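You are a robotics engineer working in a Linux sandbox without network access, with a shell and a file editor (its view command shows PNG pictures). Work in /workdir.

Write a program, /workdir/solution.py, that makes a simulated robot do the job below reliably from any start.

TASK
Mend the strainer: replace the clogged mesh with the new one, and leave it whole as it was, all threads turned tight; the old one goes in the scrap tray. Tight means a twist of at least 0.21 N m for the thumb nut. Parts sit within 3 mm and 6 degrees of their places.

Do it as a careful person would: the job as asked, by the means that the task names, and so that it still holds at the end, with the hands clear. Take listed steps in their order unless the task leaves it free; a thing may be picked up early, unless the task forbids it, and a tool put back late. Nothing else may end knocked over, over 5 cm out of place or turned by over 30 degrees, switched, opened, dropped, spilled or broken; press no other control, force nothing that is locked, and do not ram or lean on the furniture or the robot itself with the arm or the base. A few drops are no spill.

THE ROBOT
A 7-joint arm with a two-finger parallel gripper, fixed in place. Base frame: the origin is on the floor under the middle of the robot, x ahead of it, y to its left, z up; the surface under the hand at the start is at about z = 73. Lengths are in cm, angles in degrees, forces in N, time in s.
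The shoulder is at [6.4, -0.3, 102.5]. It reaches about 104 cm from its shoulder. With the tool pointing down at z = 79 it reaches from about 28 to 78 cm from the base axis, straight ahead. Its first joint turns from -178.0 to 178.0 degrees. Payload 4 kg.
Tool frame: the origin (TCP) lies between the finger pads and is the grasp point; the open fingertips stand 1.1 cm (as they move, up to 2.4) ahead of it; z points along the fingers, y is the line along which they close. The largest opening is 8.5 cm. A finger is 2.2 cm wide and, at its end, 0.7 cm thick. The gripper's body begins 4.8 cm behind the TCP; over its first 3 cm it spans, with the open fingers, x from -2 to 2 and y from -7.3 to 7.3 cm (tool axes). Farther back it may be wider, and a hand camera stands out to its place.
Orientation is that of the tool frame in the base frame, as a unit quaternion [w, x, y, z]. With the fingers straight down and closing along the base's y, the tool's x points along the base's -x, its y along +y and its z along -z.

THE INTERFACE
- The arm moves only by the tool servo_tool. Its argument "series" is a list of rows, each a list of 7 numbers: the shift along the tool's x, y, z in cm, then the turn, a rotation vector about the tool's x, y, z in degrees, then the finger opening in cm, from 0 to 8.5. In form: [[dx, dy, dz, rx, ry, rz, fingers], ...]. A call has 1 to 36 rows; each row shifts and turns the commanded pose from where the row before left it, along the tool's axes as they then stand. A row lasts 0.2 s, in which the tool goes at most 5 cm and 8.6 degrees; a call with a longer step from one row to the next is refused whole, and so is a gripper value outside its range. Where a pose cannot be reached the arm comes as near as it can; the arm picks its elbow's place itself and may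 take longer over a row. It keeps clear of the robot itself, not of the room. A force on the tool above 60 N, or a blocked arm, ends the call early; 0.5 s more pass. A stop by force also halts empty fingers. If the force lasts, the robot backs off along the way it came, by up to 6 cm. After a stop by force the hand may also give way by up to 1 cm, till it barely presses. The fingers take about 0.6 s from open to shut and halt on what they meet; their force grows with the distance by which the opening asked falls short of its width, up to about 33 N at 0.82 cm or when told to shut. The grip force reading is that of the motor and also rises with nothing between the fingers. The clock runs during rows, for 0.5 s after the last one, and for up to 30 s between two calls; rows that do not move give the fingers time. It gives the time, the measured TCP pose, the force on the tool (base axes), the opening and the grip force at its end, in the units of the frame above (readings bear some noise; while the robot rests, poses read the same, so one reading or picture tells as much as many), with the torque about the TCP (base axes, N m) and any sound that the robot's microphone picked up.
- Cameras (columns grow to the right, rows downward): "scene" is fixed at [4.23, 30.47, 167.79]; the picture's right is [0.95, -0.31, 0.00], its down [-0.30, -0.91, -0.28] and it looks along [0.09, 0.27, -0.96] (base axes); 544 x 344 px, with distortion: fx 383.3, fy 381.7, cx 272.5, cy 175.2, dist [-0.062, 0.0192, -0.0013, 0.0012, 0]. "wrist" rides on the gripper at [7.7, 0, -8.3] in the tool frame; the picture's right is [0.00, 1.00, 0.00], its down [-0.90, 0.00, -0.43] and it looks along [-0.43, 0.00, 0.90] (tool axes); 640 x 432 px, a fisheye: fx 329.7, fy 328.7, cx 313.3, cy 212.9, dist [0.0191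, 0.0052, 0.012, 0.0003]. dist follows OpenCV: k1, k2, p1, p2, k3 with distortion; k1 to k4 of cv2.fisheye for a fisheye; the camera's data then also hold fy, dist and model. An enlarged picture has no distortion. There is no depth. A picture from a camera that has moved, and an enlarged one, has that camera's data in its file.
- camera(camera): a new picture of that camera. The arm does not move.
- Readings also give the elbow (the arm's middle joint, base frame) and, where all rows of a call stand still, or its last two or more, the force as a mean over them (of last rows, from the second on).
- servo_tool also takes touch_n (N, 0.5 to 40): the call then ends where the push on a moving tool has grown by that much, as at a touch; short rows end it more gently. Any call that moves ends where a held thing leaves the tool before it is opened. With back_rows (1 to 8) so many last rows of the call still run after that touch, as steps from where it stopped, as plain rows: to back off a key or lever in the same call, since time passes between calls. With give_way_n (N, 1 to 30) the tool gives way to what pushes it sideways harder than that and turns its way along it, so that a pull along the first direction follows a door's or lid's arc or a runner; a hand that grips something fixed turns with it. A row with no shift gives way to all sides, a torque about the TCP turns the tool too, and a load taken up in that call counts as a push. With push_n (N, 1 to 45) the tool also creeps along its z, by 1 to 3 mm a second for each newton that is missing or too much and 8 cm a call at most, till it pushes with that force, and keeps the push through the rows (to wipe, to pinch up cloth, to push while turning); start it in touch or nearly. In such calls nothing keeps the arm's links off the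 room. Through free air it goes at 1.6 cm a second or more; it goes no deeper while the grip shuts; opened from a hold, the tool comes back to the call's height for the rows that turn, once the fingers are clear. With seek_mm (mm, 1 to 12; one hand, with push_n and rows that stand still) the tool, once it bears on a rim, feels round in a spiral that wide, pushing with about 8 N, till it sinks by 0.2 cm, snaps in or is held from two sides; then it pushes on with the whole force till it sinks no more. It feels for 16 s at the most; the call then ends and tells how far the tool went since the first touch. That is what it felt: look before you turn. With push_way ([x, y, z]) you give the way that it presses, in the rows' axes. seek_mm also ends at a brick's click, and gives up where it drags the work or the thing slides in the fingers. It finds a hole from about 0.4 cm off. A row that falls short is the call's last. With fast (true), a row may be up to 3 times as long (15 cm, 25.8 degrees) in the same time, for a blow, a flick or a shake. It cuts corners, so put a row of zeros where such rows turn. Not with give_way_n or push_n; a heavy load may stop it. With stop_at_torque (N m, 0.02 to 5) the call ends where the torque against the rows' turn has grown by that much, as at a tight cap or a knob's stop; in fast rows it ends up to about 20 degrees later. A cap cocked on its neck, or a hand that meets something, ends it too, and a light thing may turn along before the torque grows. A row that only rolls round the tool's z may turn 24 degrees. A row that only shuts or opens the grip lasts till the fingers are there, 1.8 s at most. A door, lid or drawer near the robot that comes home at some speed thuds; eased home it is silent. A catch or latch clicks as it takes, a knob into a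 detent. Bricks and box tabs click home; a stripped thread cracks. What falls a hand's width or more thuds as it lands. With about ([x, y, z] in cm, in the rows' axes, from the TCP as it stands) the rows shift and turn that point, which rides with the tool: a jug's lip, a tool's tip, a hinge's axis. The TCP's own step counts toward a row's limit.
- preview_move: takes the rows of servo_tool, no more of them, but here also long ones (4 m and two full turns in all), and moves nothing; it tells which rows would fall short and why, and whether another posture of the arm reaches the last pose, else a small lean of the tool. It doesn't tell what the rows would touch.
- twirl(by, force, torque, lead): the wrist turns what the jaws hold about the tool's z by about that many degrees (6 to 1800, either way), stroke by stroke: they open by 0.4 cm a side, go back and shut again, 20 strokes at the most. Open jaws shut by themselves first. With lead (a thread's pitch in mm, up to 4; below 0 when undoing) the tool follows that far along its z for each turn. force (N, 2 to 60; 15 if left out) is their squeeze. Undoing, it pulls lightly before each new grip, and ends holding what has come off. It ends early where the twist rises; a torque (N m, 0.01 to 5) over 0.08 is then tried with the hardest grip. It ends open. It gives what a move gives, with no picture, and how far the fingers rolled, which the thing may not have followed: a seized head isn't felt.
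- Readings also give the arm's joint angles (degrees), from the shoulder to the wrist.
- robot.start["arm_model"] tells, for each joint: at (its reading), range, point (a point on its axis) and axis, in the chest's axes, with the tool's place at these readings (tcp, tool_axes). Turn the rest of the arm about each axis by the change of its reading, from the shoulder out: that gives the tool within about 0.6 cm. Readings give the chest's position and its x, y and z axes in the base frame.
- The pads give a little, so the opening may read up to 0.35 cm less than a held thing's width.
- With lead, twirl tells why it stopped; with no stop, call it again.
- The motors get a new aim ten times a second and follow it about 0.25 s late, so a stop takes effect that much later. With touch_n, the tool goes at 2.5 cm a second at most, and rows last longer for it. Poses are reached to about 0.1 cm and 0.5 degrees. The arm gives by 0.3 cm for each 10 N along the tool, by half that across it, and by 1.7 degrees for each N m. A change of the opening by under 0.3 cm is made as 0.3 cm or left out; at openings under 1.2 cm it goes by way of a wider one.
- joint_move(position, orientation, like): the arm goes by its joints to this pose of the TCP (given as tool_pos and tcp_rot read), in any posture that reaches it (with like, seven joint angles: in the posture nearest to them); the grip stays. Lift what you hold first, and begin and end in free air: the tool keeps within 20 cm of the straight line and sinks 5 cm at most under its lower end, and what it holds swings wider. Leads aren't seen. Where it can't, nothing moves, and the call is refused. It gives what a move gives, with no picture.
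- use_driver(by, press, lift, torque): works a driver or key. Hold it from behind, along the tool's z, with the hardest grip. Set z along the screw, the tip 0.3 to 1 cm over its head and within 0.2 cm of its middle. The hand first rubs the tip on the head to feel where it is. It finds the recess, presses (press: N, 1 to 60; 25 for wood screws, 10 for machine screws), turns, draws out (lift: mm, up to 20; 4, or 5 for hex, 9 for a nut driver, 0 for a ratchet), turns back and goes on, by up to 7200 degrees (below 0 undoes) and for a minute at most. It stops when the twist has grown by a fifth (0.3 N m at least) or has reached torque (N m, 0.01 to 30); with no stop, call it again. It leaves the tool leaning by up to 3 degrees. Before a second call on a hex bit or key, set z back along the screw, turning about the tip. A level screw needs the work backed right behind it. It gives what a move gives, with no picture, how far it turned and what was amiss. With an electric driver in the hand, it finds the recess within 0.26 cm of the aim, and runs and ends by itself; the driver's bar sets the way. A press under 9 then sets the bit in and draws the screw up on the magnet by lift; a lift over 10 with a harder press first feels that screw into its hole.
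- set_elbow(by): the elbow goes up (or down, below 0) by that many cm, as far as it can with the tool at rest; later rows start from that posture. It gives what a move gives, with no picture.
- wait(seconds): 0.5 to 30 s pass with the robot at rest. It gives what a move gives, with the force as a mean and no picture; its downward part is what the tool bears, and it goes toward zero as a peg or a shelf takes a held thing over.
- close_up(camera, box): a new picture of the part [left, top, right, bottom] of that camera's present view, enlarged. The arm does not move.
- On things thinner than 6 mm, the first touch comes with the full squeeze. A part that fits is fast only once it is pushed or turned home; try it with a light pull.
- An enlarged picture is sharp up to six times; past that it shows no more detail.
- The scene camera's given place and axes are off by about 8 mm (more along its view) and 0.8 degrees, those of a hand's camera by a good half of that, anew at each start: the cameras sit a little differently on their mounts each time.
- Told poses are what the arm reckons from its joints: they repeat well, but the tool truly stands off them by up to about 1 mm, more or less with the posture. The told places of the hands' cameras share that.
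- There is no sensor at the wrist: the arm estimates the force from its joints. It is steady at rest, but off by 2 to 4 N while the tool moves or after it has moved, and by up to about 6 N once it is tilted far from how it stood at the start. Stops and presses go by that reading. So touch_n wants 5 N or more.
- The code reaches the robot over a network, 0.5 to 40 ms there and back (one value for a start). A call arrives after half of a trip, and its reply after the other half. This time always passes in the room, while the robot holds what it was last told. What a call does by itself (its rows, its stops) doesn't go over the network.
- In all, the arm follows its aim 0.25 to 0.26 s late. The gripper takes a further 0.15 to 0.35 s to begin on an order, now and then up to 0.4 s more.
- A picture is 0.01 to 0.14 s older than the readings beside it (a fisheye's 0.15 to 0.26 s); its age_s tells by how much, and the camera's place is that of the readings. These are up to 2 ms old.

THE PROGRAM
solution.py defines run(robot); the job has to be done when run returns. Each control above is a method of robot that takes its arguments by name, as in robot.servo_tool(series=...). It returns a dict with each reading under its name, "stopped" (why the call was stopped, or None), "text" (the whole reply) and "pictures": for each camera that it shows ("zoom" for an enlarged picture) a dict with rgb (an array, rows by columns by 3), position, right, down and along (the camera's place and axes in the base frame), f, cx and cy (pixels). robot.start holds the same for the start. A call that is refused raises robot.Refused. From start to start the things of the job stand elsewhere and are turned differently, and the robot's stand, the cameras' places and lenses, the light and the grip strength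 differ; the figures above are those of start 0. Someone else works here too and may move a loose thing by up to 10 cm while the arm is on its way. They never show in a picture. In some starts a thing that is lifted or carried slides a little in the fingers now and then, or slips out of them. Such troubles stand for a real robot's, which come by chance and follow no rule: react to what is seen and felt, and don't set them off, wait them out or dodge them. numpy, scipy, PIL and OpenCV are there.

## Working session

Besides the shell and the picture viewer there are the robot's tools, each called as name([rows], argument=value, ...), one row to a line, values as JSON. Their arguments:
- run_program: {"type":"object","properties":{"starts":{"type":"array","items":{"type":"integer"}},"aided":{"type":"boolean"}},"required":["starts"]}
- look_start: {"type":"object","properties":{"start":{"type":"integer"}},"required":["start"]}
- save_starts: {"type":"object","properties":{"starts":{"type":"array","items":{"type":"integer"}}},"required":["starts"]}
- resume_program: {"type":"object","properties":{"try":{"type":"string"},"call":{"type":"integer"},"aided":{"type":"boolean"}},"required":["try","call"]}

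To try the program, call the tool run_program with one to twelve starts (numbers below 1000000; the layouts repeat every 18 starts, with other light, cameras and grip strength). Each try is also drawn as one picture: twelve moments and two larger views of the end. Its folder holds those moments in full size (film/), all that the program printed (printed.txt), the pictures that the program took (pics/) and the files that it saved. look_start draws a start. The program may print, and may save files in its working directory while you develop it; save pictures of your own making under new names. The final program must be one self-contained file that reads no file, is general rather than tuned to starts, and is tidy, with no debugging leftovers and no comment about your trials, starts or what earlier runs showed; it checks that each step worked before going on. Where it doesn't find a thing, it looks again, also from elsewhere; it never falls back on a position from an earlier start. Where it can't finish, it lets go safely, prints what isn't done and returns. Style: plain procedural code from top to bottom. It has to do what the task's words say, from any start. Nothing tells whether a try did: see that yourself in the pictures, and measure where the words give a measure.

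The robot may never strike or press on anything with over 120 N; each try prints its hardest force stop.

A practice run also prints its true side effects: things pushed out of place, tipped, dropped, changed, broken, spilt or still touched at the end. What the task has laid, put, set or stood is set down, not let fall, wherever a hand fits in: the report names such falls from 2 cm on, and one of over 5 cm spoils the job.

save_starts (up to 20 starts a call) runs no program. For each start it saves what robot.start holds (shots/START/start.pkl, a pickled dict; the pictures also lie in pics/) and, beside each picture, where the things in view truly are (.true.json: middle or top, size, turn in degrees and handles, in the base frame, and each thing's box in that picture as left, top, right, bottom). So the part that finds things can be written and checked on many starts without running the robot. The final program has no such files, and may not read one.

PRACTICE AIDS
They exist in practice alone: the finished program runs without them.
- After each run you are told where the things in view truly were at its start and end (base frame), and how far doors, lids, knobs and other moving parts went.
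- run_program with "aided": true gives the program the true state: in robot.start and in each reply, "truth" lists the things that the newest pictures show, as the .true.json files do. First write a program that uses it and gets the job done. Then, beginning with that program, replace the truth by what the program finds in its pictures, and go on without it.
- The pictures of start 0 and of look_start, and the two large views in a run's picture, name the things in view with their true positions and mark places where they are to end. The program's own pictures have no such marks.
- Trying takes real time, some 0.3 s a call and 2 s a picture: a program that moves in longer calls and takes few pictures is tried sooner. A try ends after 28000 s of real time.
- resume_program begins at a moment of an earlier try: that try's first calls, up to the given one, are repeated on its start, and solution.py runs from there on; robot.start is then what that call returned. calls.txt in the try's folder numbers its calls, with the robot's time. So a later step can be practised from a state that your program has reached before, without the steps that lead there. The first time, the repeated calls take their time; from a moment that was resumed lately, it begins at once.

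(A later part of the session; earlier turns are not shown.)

run_program(starts=[120,121,122,123,124,125,126,127,128,129,130,131])

```text
start 120: the program ran to its end; ended at 819 s after 251 calls; force stops 0; side effects: none; picture: runs/038_start120/film.png
truly, at the start (base frame, cm): new mesh middle [64.2, 11.4, 76.1], turned -15.0 degrees; strainer cover middle [67.1, -7.0, 80.7], turned -90.0 degrees; thumb nut middle [67.1, -7.0, 86.1], turned -90.0 degrees; clogged mesh middle [67.1, -7.0, 79.9], turned -90.0 degrees; scrap top [69.6, -20.1, 73.4], turned -95.0 degrees; neck seal middle [62.6, 29.5, 73.6], turned -90.0 degrees; valve ball middle [59.6, 37.0, 74.3], turned -90.0 degrees; ball rest middle [59.6, 37.0, 73.4], turned 90.0 degrees; screw collar middle [69.1, 35.5, 74.8], turned 90.0 degrees
truly, at the end (base frame, cm): new mesh middle [67.1, -7.0, 79.9], turned -78.0 degrees; strainer cover middle [67.2, -7.0, 80.7], turned -89.0 degrees; thumb nut middle [67.1, -7.0, 86.1], turned 52.0 degrees; clogged mesh middle [70.1, -20.4, 76.5], turned -56.0 degrees; scrap top [69.6, -20.1, 73.4], turned -95.0 degrees; scrap tray middle [69.6, -20.1, 74.1], turned -95.0 degrees; leaflet middle [91.9, -17.4, 86.3], turned -88.0 degrees; neck seal middle [62.6, 29.5, 73.6], turned -90.0 degrees
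The strainer is mended.

start 121: the program ran to its end; ended at 815 s after 244 calls; force stops 0; side effects: none; picture: runs/038_start121/film.png
truly, at the start (base frame, cm): new mesh middle [71.5, -7.0, 76.1], turned -18.0 degrees; strainer cover middle [62.1, -12.0, 80.7], turned -90.0 degrees; thumb nut middle [62.1, -12.0, 86.1], turned -90.0 degrees; clogged mesh middle [62.1, -12.0, 79.9], turned -90.0 degrees; scrap top [65.7, -25.1, 73.4], turned -65.0 degrees; scrap tray middle [65.7, -25.1, 74.1], turned -65.0 degrees
truly, at the end (base frame, cm): new mesh middle [62.1, -11.9, 79.9], turned -38.0 degrees; strainer cover middle [62.1, -12.0, 80.7], turned -91.0 degrees; thumb nut middle [62.1, -12.0, 86.1], turned 69.0 degrees; clogged mesh middle [66.2, -25.1, 76.5], turned -100.0 degrees; scrap top [65.7, -25.2, 73.4], turned -65.0 degrees; scrap tray middle [65.7, -25.2, 74.1], turned -65.0 degrees; leaflet middle [88.7, -13.1, 86.3], turned -97.0 degrees; neck seal middle [57.6, 24.5, 73.6], turned -90.0 degrees
The strainer is mended.

start 122: the program ran to its end; ended at 817 s after 245 calls; force stops 0; side effects: none; picture: runs/038_start122/film.png
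truly, at the start (base frame, cm): new mesh middle [16.6, -45.1, 76.1], turned -84.0 degrees; strainer cover middle [28.3, -59.5, 80.7], turned -135.0 degrees; thumb nut middle [28.3, -59.5, 86.1], turned -135.0 degrees; clogged mesh middle [28.3, -59.5, 79.9], turned -135.0 degrees; scrap top [19.1, -76.6, 73.4], turned -146.0 degrees
truly, at the end (base frame, cm): new mesh middle [28.3, -59.5, 79.9], turned -76.0 degrees; strainer cover middle [28.3, -59.5, 80.7], turned -135.0 degrees; thumb nut middle [28.3, -59.5, 86.1], turned 61.0 degrees; clogged mesh middle [19.1, -76.8, 76.5], turned -131.0 degrees; scrap top [19.1, -76.7, 73.4], turned -146.0 degrees; scrap tray middle [19.1, -76.7, 74.1], turned -146.0 degrees; leaflet middle [45.0, -81.6, 86.3], turned -129.0 degrees; neck seal middle [51.0, -30.5, 73.6], turned -135.0 degrees
The strainer is mended.

start 123: the program ran to its end; ended at 806 s after 243 calls; force stops 0; side effects: none; picture: runs/038_start123/film.png
truly, at the start (base frame, cm): new mesh middle [46.7, 7.2, 76.1], turned -46.0 degrees; strainer cover middle [62.1, -7.0, 80.7], turned -90.0 degrees; thumb nut middle [62.1, -7.0, 86.1], turned -90.0 degrees; clogged mesh middle [62.1, -7.0, 79.9], turned -90.0 degrees; scrap top [56.8, -24.0, 73.4], turned -60.0 degrees; scrap tray middle [56.8, -24.0, 74.1], turned -60.0 degrees
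truly, at the end (base frame, cm): new mesh middle [62.2, -7.0, 79.9], turned -2.0 degrees; strainer cover middle [62.2, -7.0, 80.7], turned -90.0 degrees; thumb nut middle [62.1, -7.0, 86.1], turned 68.0 degrees; clogged mesh middle [56.9, -24.0, 76.5], turned -92.0 degrees; scrap top [56.8, -24.0, 73.4], turned -60.0 degrees; leaflet middle [87.4, -9.5, 86.3], turned -103.0 degrees; scrap tray middle [56.8, -24.0, 74.1], turned -60.0 degrees; neck seal middle [57.6, 29.5, 73.6], turned -90.0 degrees
The strainer is mended.

start 124: the program ran to its end; ended at 825 s after 247 calls; force stops 0; side effects: none; picture: runs/038_start124/film.png
truly, at the start (base frame, cm): new mesh middle [64.3, 4.2, 76.1], turned 120.0 degrees; strainer cover middle [57.1, -7.0, 80.7], turned -90.0 degrees; thumb nut middle [57.1, -7.0, 86.1], turned -90.0 degrees; clogged mesh middle [57.1, -7.0, 79.9], turned -90.0 degrees; scrap top [60.0, -21.2, 73.4], turned -114.0 degrees; scrap tray middle [60.0, -21.2, 74.1], turned -114.0 degrees
truly, at the end (base frame, cm): new mesh middle [57.1, -6.9, 79.9], turned 47.0 degrees; strainer cover middle [57.2, -7.0, 80.7], turned -90.0 degrees; thumb nut middle [57.1, -7.0, 86.1], turned 147.0 degrees; clogged mesh middle [60.4, -21.4, 76.5], turned -104.0 degrees; scrap top [60.1, -21.2, 73.4], turned -114.0 degrees; scrap tray middle [60.1, -21.2, 74.1], turned -114.0 degrees; leaflet middle [83.2, -15.3, 86.3], turned -84.0 degrees; neck seal middle [52.6, 29.5, 73.6], turned -90.0 degrees
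The strainer is mended.

start 125: the program ran to its end; ended at 817 s after 243 calls; force stops 0; side effects: none; picture: runs/038_start125/film.png
truly, at the start (base frame, cm): new mesh middle [34.0, 56.4, 76.1], turned 27.0 degrees; mesh retainer middle [52.4, 42.5, 83.7], turned -45.0 degrees; strainer cover middle [52.4, 42.5, 80.7], turned -45.0 degrees; thumb nut middle [52.4, 42.5, 86.1], turned -45.0 degrees; clogged mesh middle [52.4, 42.5, 79.9], turned -45.0 degrees; scrap top [56.5, 27.3, 73.4], turned -59.0 degrees; scrap tray middle [56.5, 27.3, 74.1], turned -59.0 degrees
truly, at the end (base frame, cm): new mesh middle [52.5, 42.5, 79.9], turned -54.0 degrees; strainer cover middle [52.4, 42.5, 80.7], turned -45.0 degrees; thumb nut middle [52.4, 42.5, 86.1], turned 88.0 degrees; clogged mesh middle [56.6, 27.3, 76.5], turned -59.0 degrees; scrap top [56.5, 27.3, 73.4], turned -59.0 degrees; leaflet middle [62.7, 64.2, 86.3], turned -39.0 degrees; scrap tray middle [56.5, 27.3, 74.1], turned -59.0 degrees; neck seal middle [23.4, 65.1, 73.6], turned -45.0 degrees
The strainer is mended.

start 126: the program ran to its end; ended at 816 s after 244 calls; force stops 0; side effects: none; picture: runs/038_start126/film.png
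truly, at the start (base frame, cm): new mesh middle [0.7, 54.4, 76.1], turned -81.0 degrees; mesh retainer middle [7.0, 62.1, 83.7], turned 0.0 degrees; strainer cover middle [7.0, 62.1, 80.7], turned 0.0 degrees; thumb nut middle [7.0, 62.1, 86.1], turned 0.0 degrees; clogged mesh middle [7.0, 62.1, 79.9], turned 0.0 degrees; scrap top [25.0, 58.4, 73.4], turned 28.0 degrees
truly, at the end (base frame, cm): new mesh middle [7.0, 62.1, 79.9], turned 153.0 degrees; strainer cover middle [7.0, 62.2, 80.7], turned 1.0 degrees; thumb nut middle [7.0, 62.1, 86.1], turned 130.0 degrees; clogged mesh middle [25.3, 58.3, 76.5], turned -32.0 degrees; scrap top [25.0, 58.4, 73.4], turned 28.0 degrees; scrap tray middle [25.0, 58.4, 74.1], turned 28.0 degrees; leaflet middle [17.7, 87.7, 86.3], turned -9.0 degrees; neck seal middle [-29.5, 57.6, 73.6], turned 0.0 degrees
The strainer is mended.

start 127: the program ran to its end; ended at 854 s after 245 calls; force stops 0; side effects: none; picture: runs/038_start127/film.png
truly, at the start (base frame, cm): new mesh middle [52.6, 59.8, 76.1], turned 152.0 degrees; strainer cover middle [52.4, 42.5, 80.7], turned -45.0 degrees; thumb nut middle [52.4, 42.5, 86.1], turned -45.0 degrees; clogged mesh middle [52.4, 42.5, 79.9], turned -45.0 degrees; scrap top [54.8, 26.2, 73.4], turned -58.0 degrees
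truly, at the end (base frame, cm): new mesh middle [52.4, 42.5, 79.9], turned 150.0 degrees; strainer cover middle [52.4, 42.5, 80.7], turned -46.0 degrees; thumb nut middle [52.4, 42.5, 86.1], turned 159.0 degrees; clogged mesh middle [54.9, 26.0, 76.5], turned -59.0 degrees; scrap top [54.8, 26.2, 73.4], turned -58.0 degrees; scrap tray middle [54.8, 26.2, 74.1], turned -58.0 degrees; leaflet middle [67.1, 67.4, 86.3], turned -43.0 degrees; neck seal middle [23.4, 65.1, 73.6], turned -45.0 degrees
The strainer is mended.

start 128: the program ran to its end; ended at 824 s after 244 calls; force stops 0; side effects: none; picture: runs/038_start128/film.png
truly, at the start (base frame, cm): new mesh middle [45.3, -3.4, 76.1], turned -23.0 degrees; strainer cover middle [57.1, -12.0, 80.7], turned -90.0 degrees; thumb nut middle [57.1, -12.0, 86.1], turned -90.0 degrees; clogged mesh middle [57.1, -12.0, 79.9], turned -90.0 degrees; scrap top [53.2, -26.4, 73.4], turned -70.0 degrees
truly, at the end (base frame, cm): new mesh middle [57.1, -12.0, 79.9], turned -30.0 degrees; strainer cover middle [57.0, -12.0, 80.7], turned -91.0 degrees; thumb nut middle [57.1, -12.0, 86.1], turned 166.0 degrees; clogged mesh middle [53.3, -26.8, 76.5], turned -106.0 degrees; scrap top [53.2, -26.4, 73.4], turned -70.0 degrees; scrap tray middle [53.2, -26.4, 74.1], turned -70.0 degrees; leaflet middle [85.5, -16.3, 86.3], turned -94.0 degrees; neck seal middle [52.6, 24.5, 73.6], turned -90.0 degrees
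The strainer is mended.

start 129: the program ran to its end; ended at 816 s after 242 calls; force stops 0; side effects: none; picture: runs/038_start129/film.png
truly, at the start (base frame, cm): new mesh middle [44.2, -2.0, 76.1], turned -126.0 degrees; strainer cover middle [62.1, -12.0, 80.7], turned -90.0 degrees; thumb nut middle [62.1, -12.0, 86.1], turned -90.0 degrees; clogged mesh middle [62.1, -12.0, 79.9], turned -90.0 degrees; scrap top [56.4, -32.0, 73.4], turned -119.0 degrees
truly, at the end (base frame, cm): new mesh middle [62.2, -12.0, 79.9], turned -105.0 degrees; strainer cover middle [62.2, -11.9, 80.7], turned -89.0 degrees; thumb nut middle [62.1, -12.0, 86.1], turned 64.0 degrees; clogged mesh middle [56.5, -32.4, 76.5], turned -95.0 degrees; scrap top [56.4, -32.0, 73.4], turned -119.0 degrees; leaflet middle [85.8, -11.2, 86.3], turned -79.0 degrees; scrap tray middle [56.4, -32.0, 74.1], turned -119.0 degrees; neck seal middle [57.6, 24.5, 73.6], turned -90.0 degrees
The strainer is mended.

start 130: the program ran to its end; ended at 856 s after 268 calls; force stops 0; side effects: none; picture: runs/038_start130/film.png
truly, at the start (base frame, cm): new mesh middle [38.8, 48.7, 76.1], turned 16.0 degrees; strainer cover middle [52.4, 42.5, 80.7], turned -45.0 degrees; thumb nut middle [52.4, 42.5, 86.1], turned -45.0 degrees; clogged mesh middle [52.4, 42.5, 79.9], turned -45.0 degrees; scrap top [62.3, 24.4, 73.4], turned -78.0 degrees
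truly, at the end (base frame, cm): new mesh middle [52.4, 42.5, 79.9], turned -48.0 degrees; strainer cover middle [52.4, 42.6, 80.7], turned -45.0 degrees; thumb nut middle [52.4, 42.5, 86.1], turned 88.0 degrees; clogged mesh middle [62.5, 24.2, 76.5], turned -50.0 degrees; scrap top [62.4, 24.4, 73.4], turned -78.0 degrees; leaflet middle [68.5, 57.8, 86.3], turned -40.0 degrees; scrap tray middle [62.4, 24.4, 74.1], turned -78.0 degrees; neck seal middle [23.4, 65.1, 73.6], turned -45.0 degrees
The strainer is mended.

start 131: the program ran to its end; ended at 844 s after 253 calls; force stops 0; side effects: none; picture: runs/038_start131/film.png
truly, at the start (base frame, cm): new mesh middle [68.3, -15.7, 76.1], turned 34.0 degrees; strainer cover middle [62.1, -7.0, 80.7], turned -90.0 degrees; thumb nut middle [62.1, -7.0, 86.1], turned -90.0 degrees; clogged mesh middle [62.1, -7.0, 79.9], turned -90.0 degrees; scrap top [63.6, -30.6, 73.4], turned -93.0 degrees
truly, at the end (base frame, cm): new mesh middle [62.1, -6.9, 79.9], turned 96.0 degrees; strainer cover middle [62.1, -7.0, 80.7], turned -91.0 degrees; thumb nut middle [62.1, -7.0, 86.1], turned 147.0 degrees; clogged mesh middle [63.8, -31.1, 76.5], turned -110.0 degrees; scrap top [63.6, -30.6, 73.4], turned -93.0 degrees; leaflet middle [86.8, -16.3, 86.3], turned -97.0 degrees; scrap tray middle [63.6, -30.6, 74.1], turned -93.0 degrees; neck seal middle [57.6, 29.5, 73.6], turned -90.0 degrees
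The strainer is mended.
```

```bash
cd /workdir && ls runs/038_start130; head -5 runs/038_start130/calls.txt | cut -c1-250; tail -22 runs/038_start130/calls.txt | cut -c1-220; for d in runs/038_*; do echo $d $(grep -c "" $d/calls.txt) waits $(grep -c "wait" $d/calls.txt) cams $(grep -c "camera" $d/calls.txt) thud $(grep -ci "thud\|left the tool" $d/calls.txt); done
```

```text
calls.txt
film
film.png
pics
printed.txt
solution.py
1 8.2 s joint_move
2 9.5 s servo_tool
3 9.5 s camera
4 9.7 s close_up
5 11.5 s servo_tool
247 676.1 s servo_tool
248 681.4 s servo_tool
249 682.5 s servo_tool
250 746.2 s twirl
251 747.1 s servo_tool
252 753.5 s servo_tool
253 754.6 s servo_tool
254 818.6 s twirl
255 819.6 s servo_tool
256 825.9 s servo_tool
257 827.0 s servo_tool
258 843.3 s twirl
259 844.7 s servo_tool
260 847.4 s servo_tool
261 848.6 s servo_tool
262 850.4 s servo_tool
263 851.1 s servo_tool
264 851.9 s servo_tool
265 853.2 s servo_tool
266 854.4 s servo_tool
267 854.4 s close_up
268 855.8 s servo_tool
runs/038_start120 251 waits 0 cams 12 thud 0
runs/038_start121 244 waits 0 cams 12 thud 0
runs/038_start122 245 waits 0 cams 12 thud 0
runs/038_start123 243 waits 0 cams 12 thud 0
runs/038_start124 247 waits 0 cams 12 thud 0
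runs/038_start125 243 waits 0 cams 12 thud 0
runs/038_start126 244 waits 0 cams 12 thud 0
runs/038_start127 245 waits 0 cams 12 thud 0
runs/038_start128 244 waits 0 cams 12 thud 0
runs/038_start129 242 waits 0 cams 12 thud 0
runs/038_start130 268 waits 1 cams 14 thud 0
runs/038_start131 253 waits 0 cams 12 thud 0
```

View /workdir/runs/038_start130/film.png

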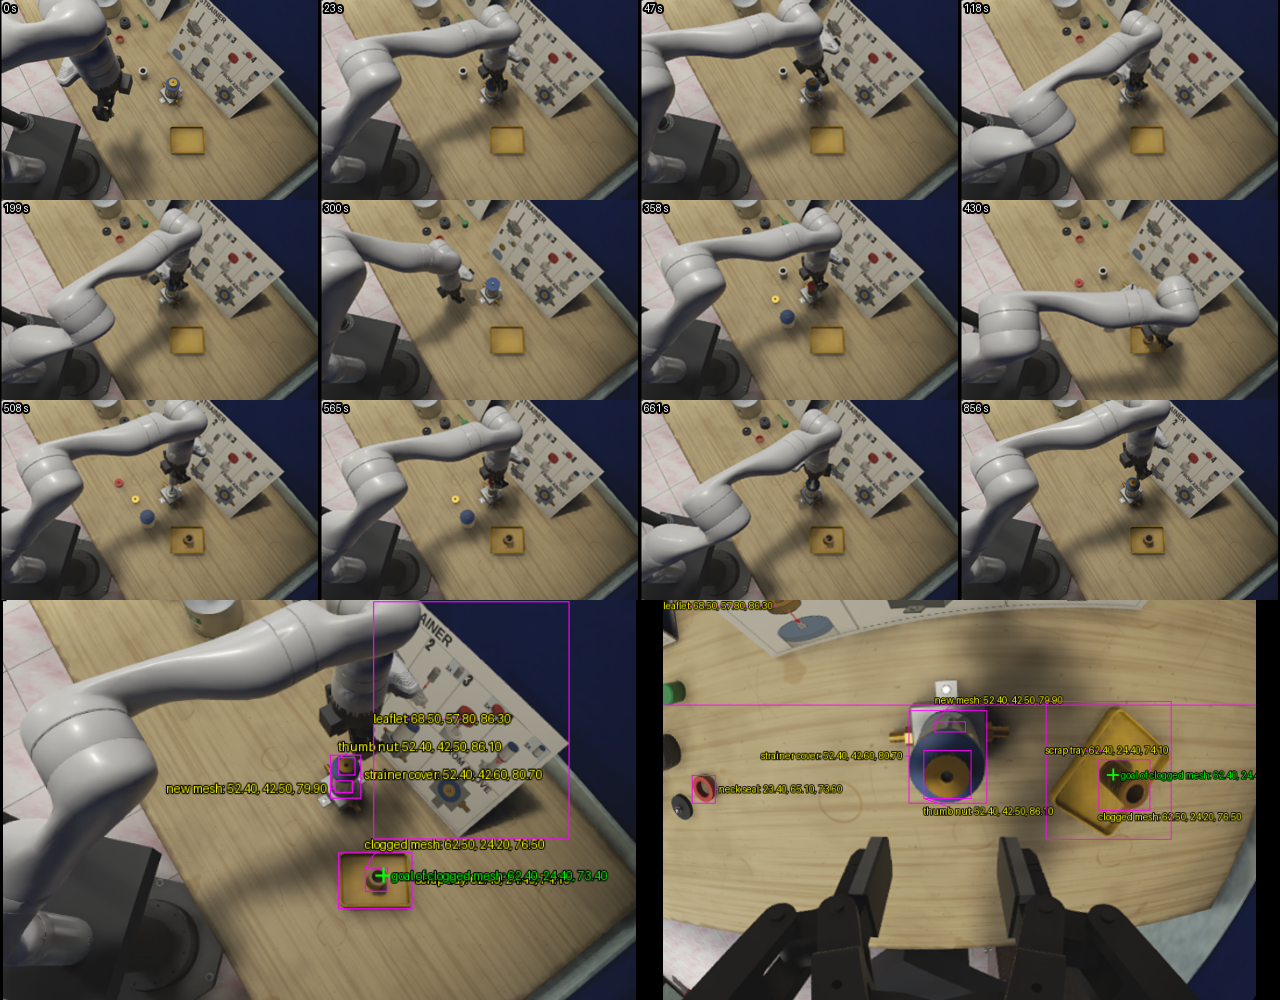

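```bash
cd /workdir && grep -n -B12 -A26 "wait" runs/038_start130/calls.txt | cut -d- -f2- | awk '{printf "%s:%s:%s  ", $1,$2,$4}'; echo; for s in 121 120 131; do echo; echo $s; awk '{t=$4; if(t=="servo_tool"){n++} else {printf "%d %s(%s) ", n, substr(t,1,5), $1; n=0}} END{print n}' runs/038_start$s/calls.txt; done; ls runs/038_start130/pics | grep png | tr '\n' ' '
```

```text
130:433.4:camera  131:434.6:servo_tool  132:434.6:camera  133:434.7:close_up  134:438.0:servo_tool  135:443.1:servo_tool  136:444.2:servo_tool  137:444.2:close_up  138:445.5:servo_tool  139:451.2:servo_tool  140:452.7:servo_tool  141:454.2:servo_tool  142:142:456.8:wait  143:459.1:servo_tool  144:462.4:servo_tool  145:464.3:servo_tool  146:464.3:camera  147:466.6:close_up  148:467.3:close_up  149:468.0:close_up  150:468.6:close_up  151:469.3:close_up  152:469.9:close_up  153:470.6:close_up  154:471.3:close_up  155:473.6:servo_tool  156:473.6:camera  157:473.7:close_up  158:482.3:servo_tool  159:485.2:servo_tool  160:489.5:servo_tool  161:490.7:servo_tool  162:490.7:close_up  163:491.9:servo_tool  164:497.4:servo_tool  165:499.0:servo_tool  166:500.7:servo_tool  167:507.0:servo_tool  168:507.0:close_up  

121
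1 joint(2) 1 camer(4) 0 close(5) 1 close(7) 1 close(9) 1 close(11) 1 close(13) 1 close(15) 1 close(17) 7 camer(25) 0 close(26) 1 camer(28) 0 close(29) 4 twirl(34) 10 twirl(45) 10 twirl(56) 7 close(64) 3 close(68) 3 camer(72) 0 close(73) 3 close(77) 5 close(83) 3 close(87) 3 camer(91) 0 close(92) 3 close(96) 5 close(102) 3 close(106) 3 camer(110) 1 camer(112) 0 close(113) 3 close(117) 5 close(123) 3 close(127) 3 camer(131) 1 camer(133) 0 close(134) 3 close(138) 5 close(144) 8 close(153) 3 camer(157) 0 close(158) 3 close(162) 5 close(168) 5 close(174) 3 camer(178) 0 close(179) 3 close(183) 5 close(189) 5 close(195) 3 close(199) 3 camer(203) 0 close(204) 3 close(208) 5 close(214) 1 close(216) 10 twirl(227) 3 twirl(231) 3 twirl(235) 7 close(243) 1

120
1 joint(2) 1 camer(4) 0 close(5) 1 close(7) 1 close(9) 1 close(11) 1 close(13) 1 close(15) 1 close(17) 7 camer(25) 0 close(26) 1 camer(28) 0 close(29) 4 twirl(34) 10 twirl(45) 10 twirl(56) 7 close(64) 3 close(68) 3 camer(72) 0 close(73) 3 close(77) 5 close(83) 3 close(87) 3 camer(91) 0 close(92) 3 close(96) 5 close(102) 3 close(106) 3 camer(110) 1 camer(112) 0 close(113) 3 close(117) 5 close(123) 3 close(127) 3 camer(131) 1 camer(133) 0 close(134) 3 close(138) 5 close(144) 7 close(152) 3 camer(156) 0 close(157) 3 close(161) 5 close(167) 5 close(173) 3 camer(177) 0 close(178) 3 close(182) 5 close(188) 5 close(194) 3 close(198) 3 camer(202) 0 close(203) 3 close(207) 5 close(213) 1 close(215) 10 twirl(226) 3 twirl(230) 3 twirl(234) 15 close(250) 1

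131
1 joint(2) 1 camer(4) 0 close(5) 1 close(7) 1 close(9) 1 close(11) 1 close(13) 1 close(15) 1 close(17) 7 camer(25) 0 close(26) 1 camer(28) 0 close(29) 4 twirl(34) 10 twirl(45) 10 twirl(56) 7 close(64) 3 close(68) 3 camer(72) 0 close(73) 3 close(77) 5 close(83) 3 close(87) 3 camer(91) 0 close(92) 3 close(96) 5 close(102) 3 close(106) 3 camer(110) 1 camer(112) 0 close(113) 3 close(117) 5 close(123) 3 close(127) 3 camer(131) 1 camer(133) 0 close(134) 3 close(138) 5 close(144) 7 close(152) 2 close(155) 3 camer(159) 0 close(160) 3 close(164) 5 close(170) 6 close(177) 3 camer(181) 0 close(182) 3 close(186) 5 close(192) 5 close(198) 3 close(202) 3 camer(206) 0 close(207) 3 close(211) 5 close(217) 1 close(219) 10 twirl(230) 3 twirl(234) 3 twirl(238) 13 close(252) 1
000_scene.png 000_wrist.png 004_wrist.png 005_zoom.png 007_zoom.png 010_zoom.png 012_zoom.png 015_zoom.png 017_zoom.png 020_zoom.png 030_wrist.png 031_zoom.png 033_wrist.png 034_zoom.png 077_zoom.png 081_zoom.png 085_wrist.png 086_zoom.png 091_zoom.png 098_zoom.png 102_zoom.png 106_wrist.png 107_zoom.png 112_zoom.png 118_zoom.png 123_zoom.png 127_wrist.png 129_wrist.png 130_zoom.png 134_zoom.png 141_zoom.png 145_zoom.png 150_wrist.png 152_wrist.png 153_zoom.png 157_zoom.png 167_wrist.png 168_zoom.png 169_zoom.png 170_zoom.png 171_zoom.png 172_zoom.png 173_zoom.png 174_zoom.png 175_zoom.png 177_wrist.png 178_zoom.png 184_zoom.png 190_zoom.png 199_zoom.png 204_wrist.png 205_zoom.png 209_zoom.png 215_zoom.png 222_zoom.png 226_wrist.png 227_zoom.png 231_zoom.png 238_zoom.png 244_zoom.png 248_zoom.png 252_wrist.png 253_zoom.png 258_zoom.png 264_zoom.png 266_zoom.png 297_zoom.png 
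```

View /workdir/runs/038_start130/pics/167_wrist.png

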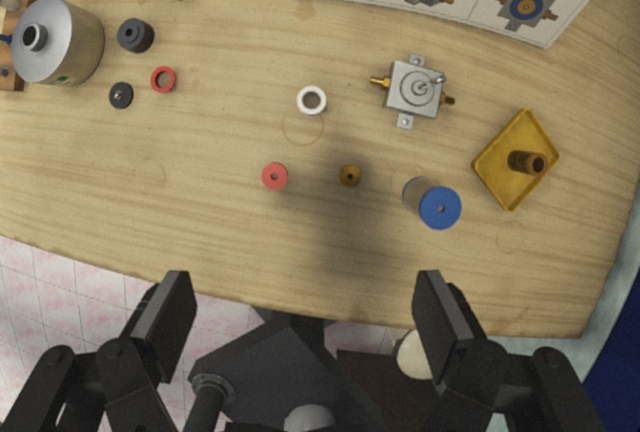

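```bash
cd /workdir && cmp solution.py runs/038_start130/solution.py && cmp solution.py dev/main.py && echo same; cat runs/038_*/printed.txt | sort | uniq -c; grep -n "#" solution.py | cut -c1-120
```

```text
same
     12 The strainer is mended.
16:# rims: depths of the wall's edges under the top; underside, where it differs from the top: depth of
17:# the wall's end, radius of the foot and of its bore; seat: the top over the table when assembled;
18:# squeeze: the opening asked for; colour: ranges of redness and blueness, counted from the table's.
109:# ---------------------------------------------------------------------------- pictures
375:        # Leaning is rare, and an underside shows its edges less clearly than a top.
401:# ---------------------------------------------------------------------------- the arm
562:# ---------------------------------------------------------------------------- looking
828:    # An unknown thing is taken to be the higher the wider it is.
874:# ---------------------------------------------------------------------------- handling parts
1168:# ---------------------------------------------------------------------------- the steps
```

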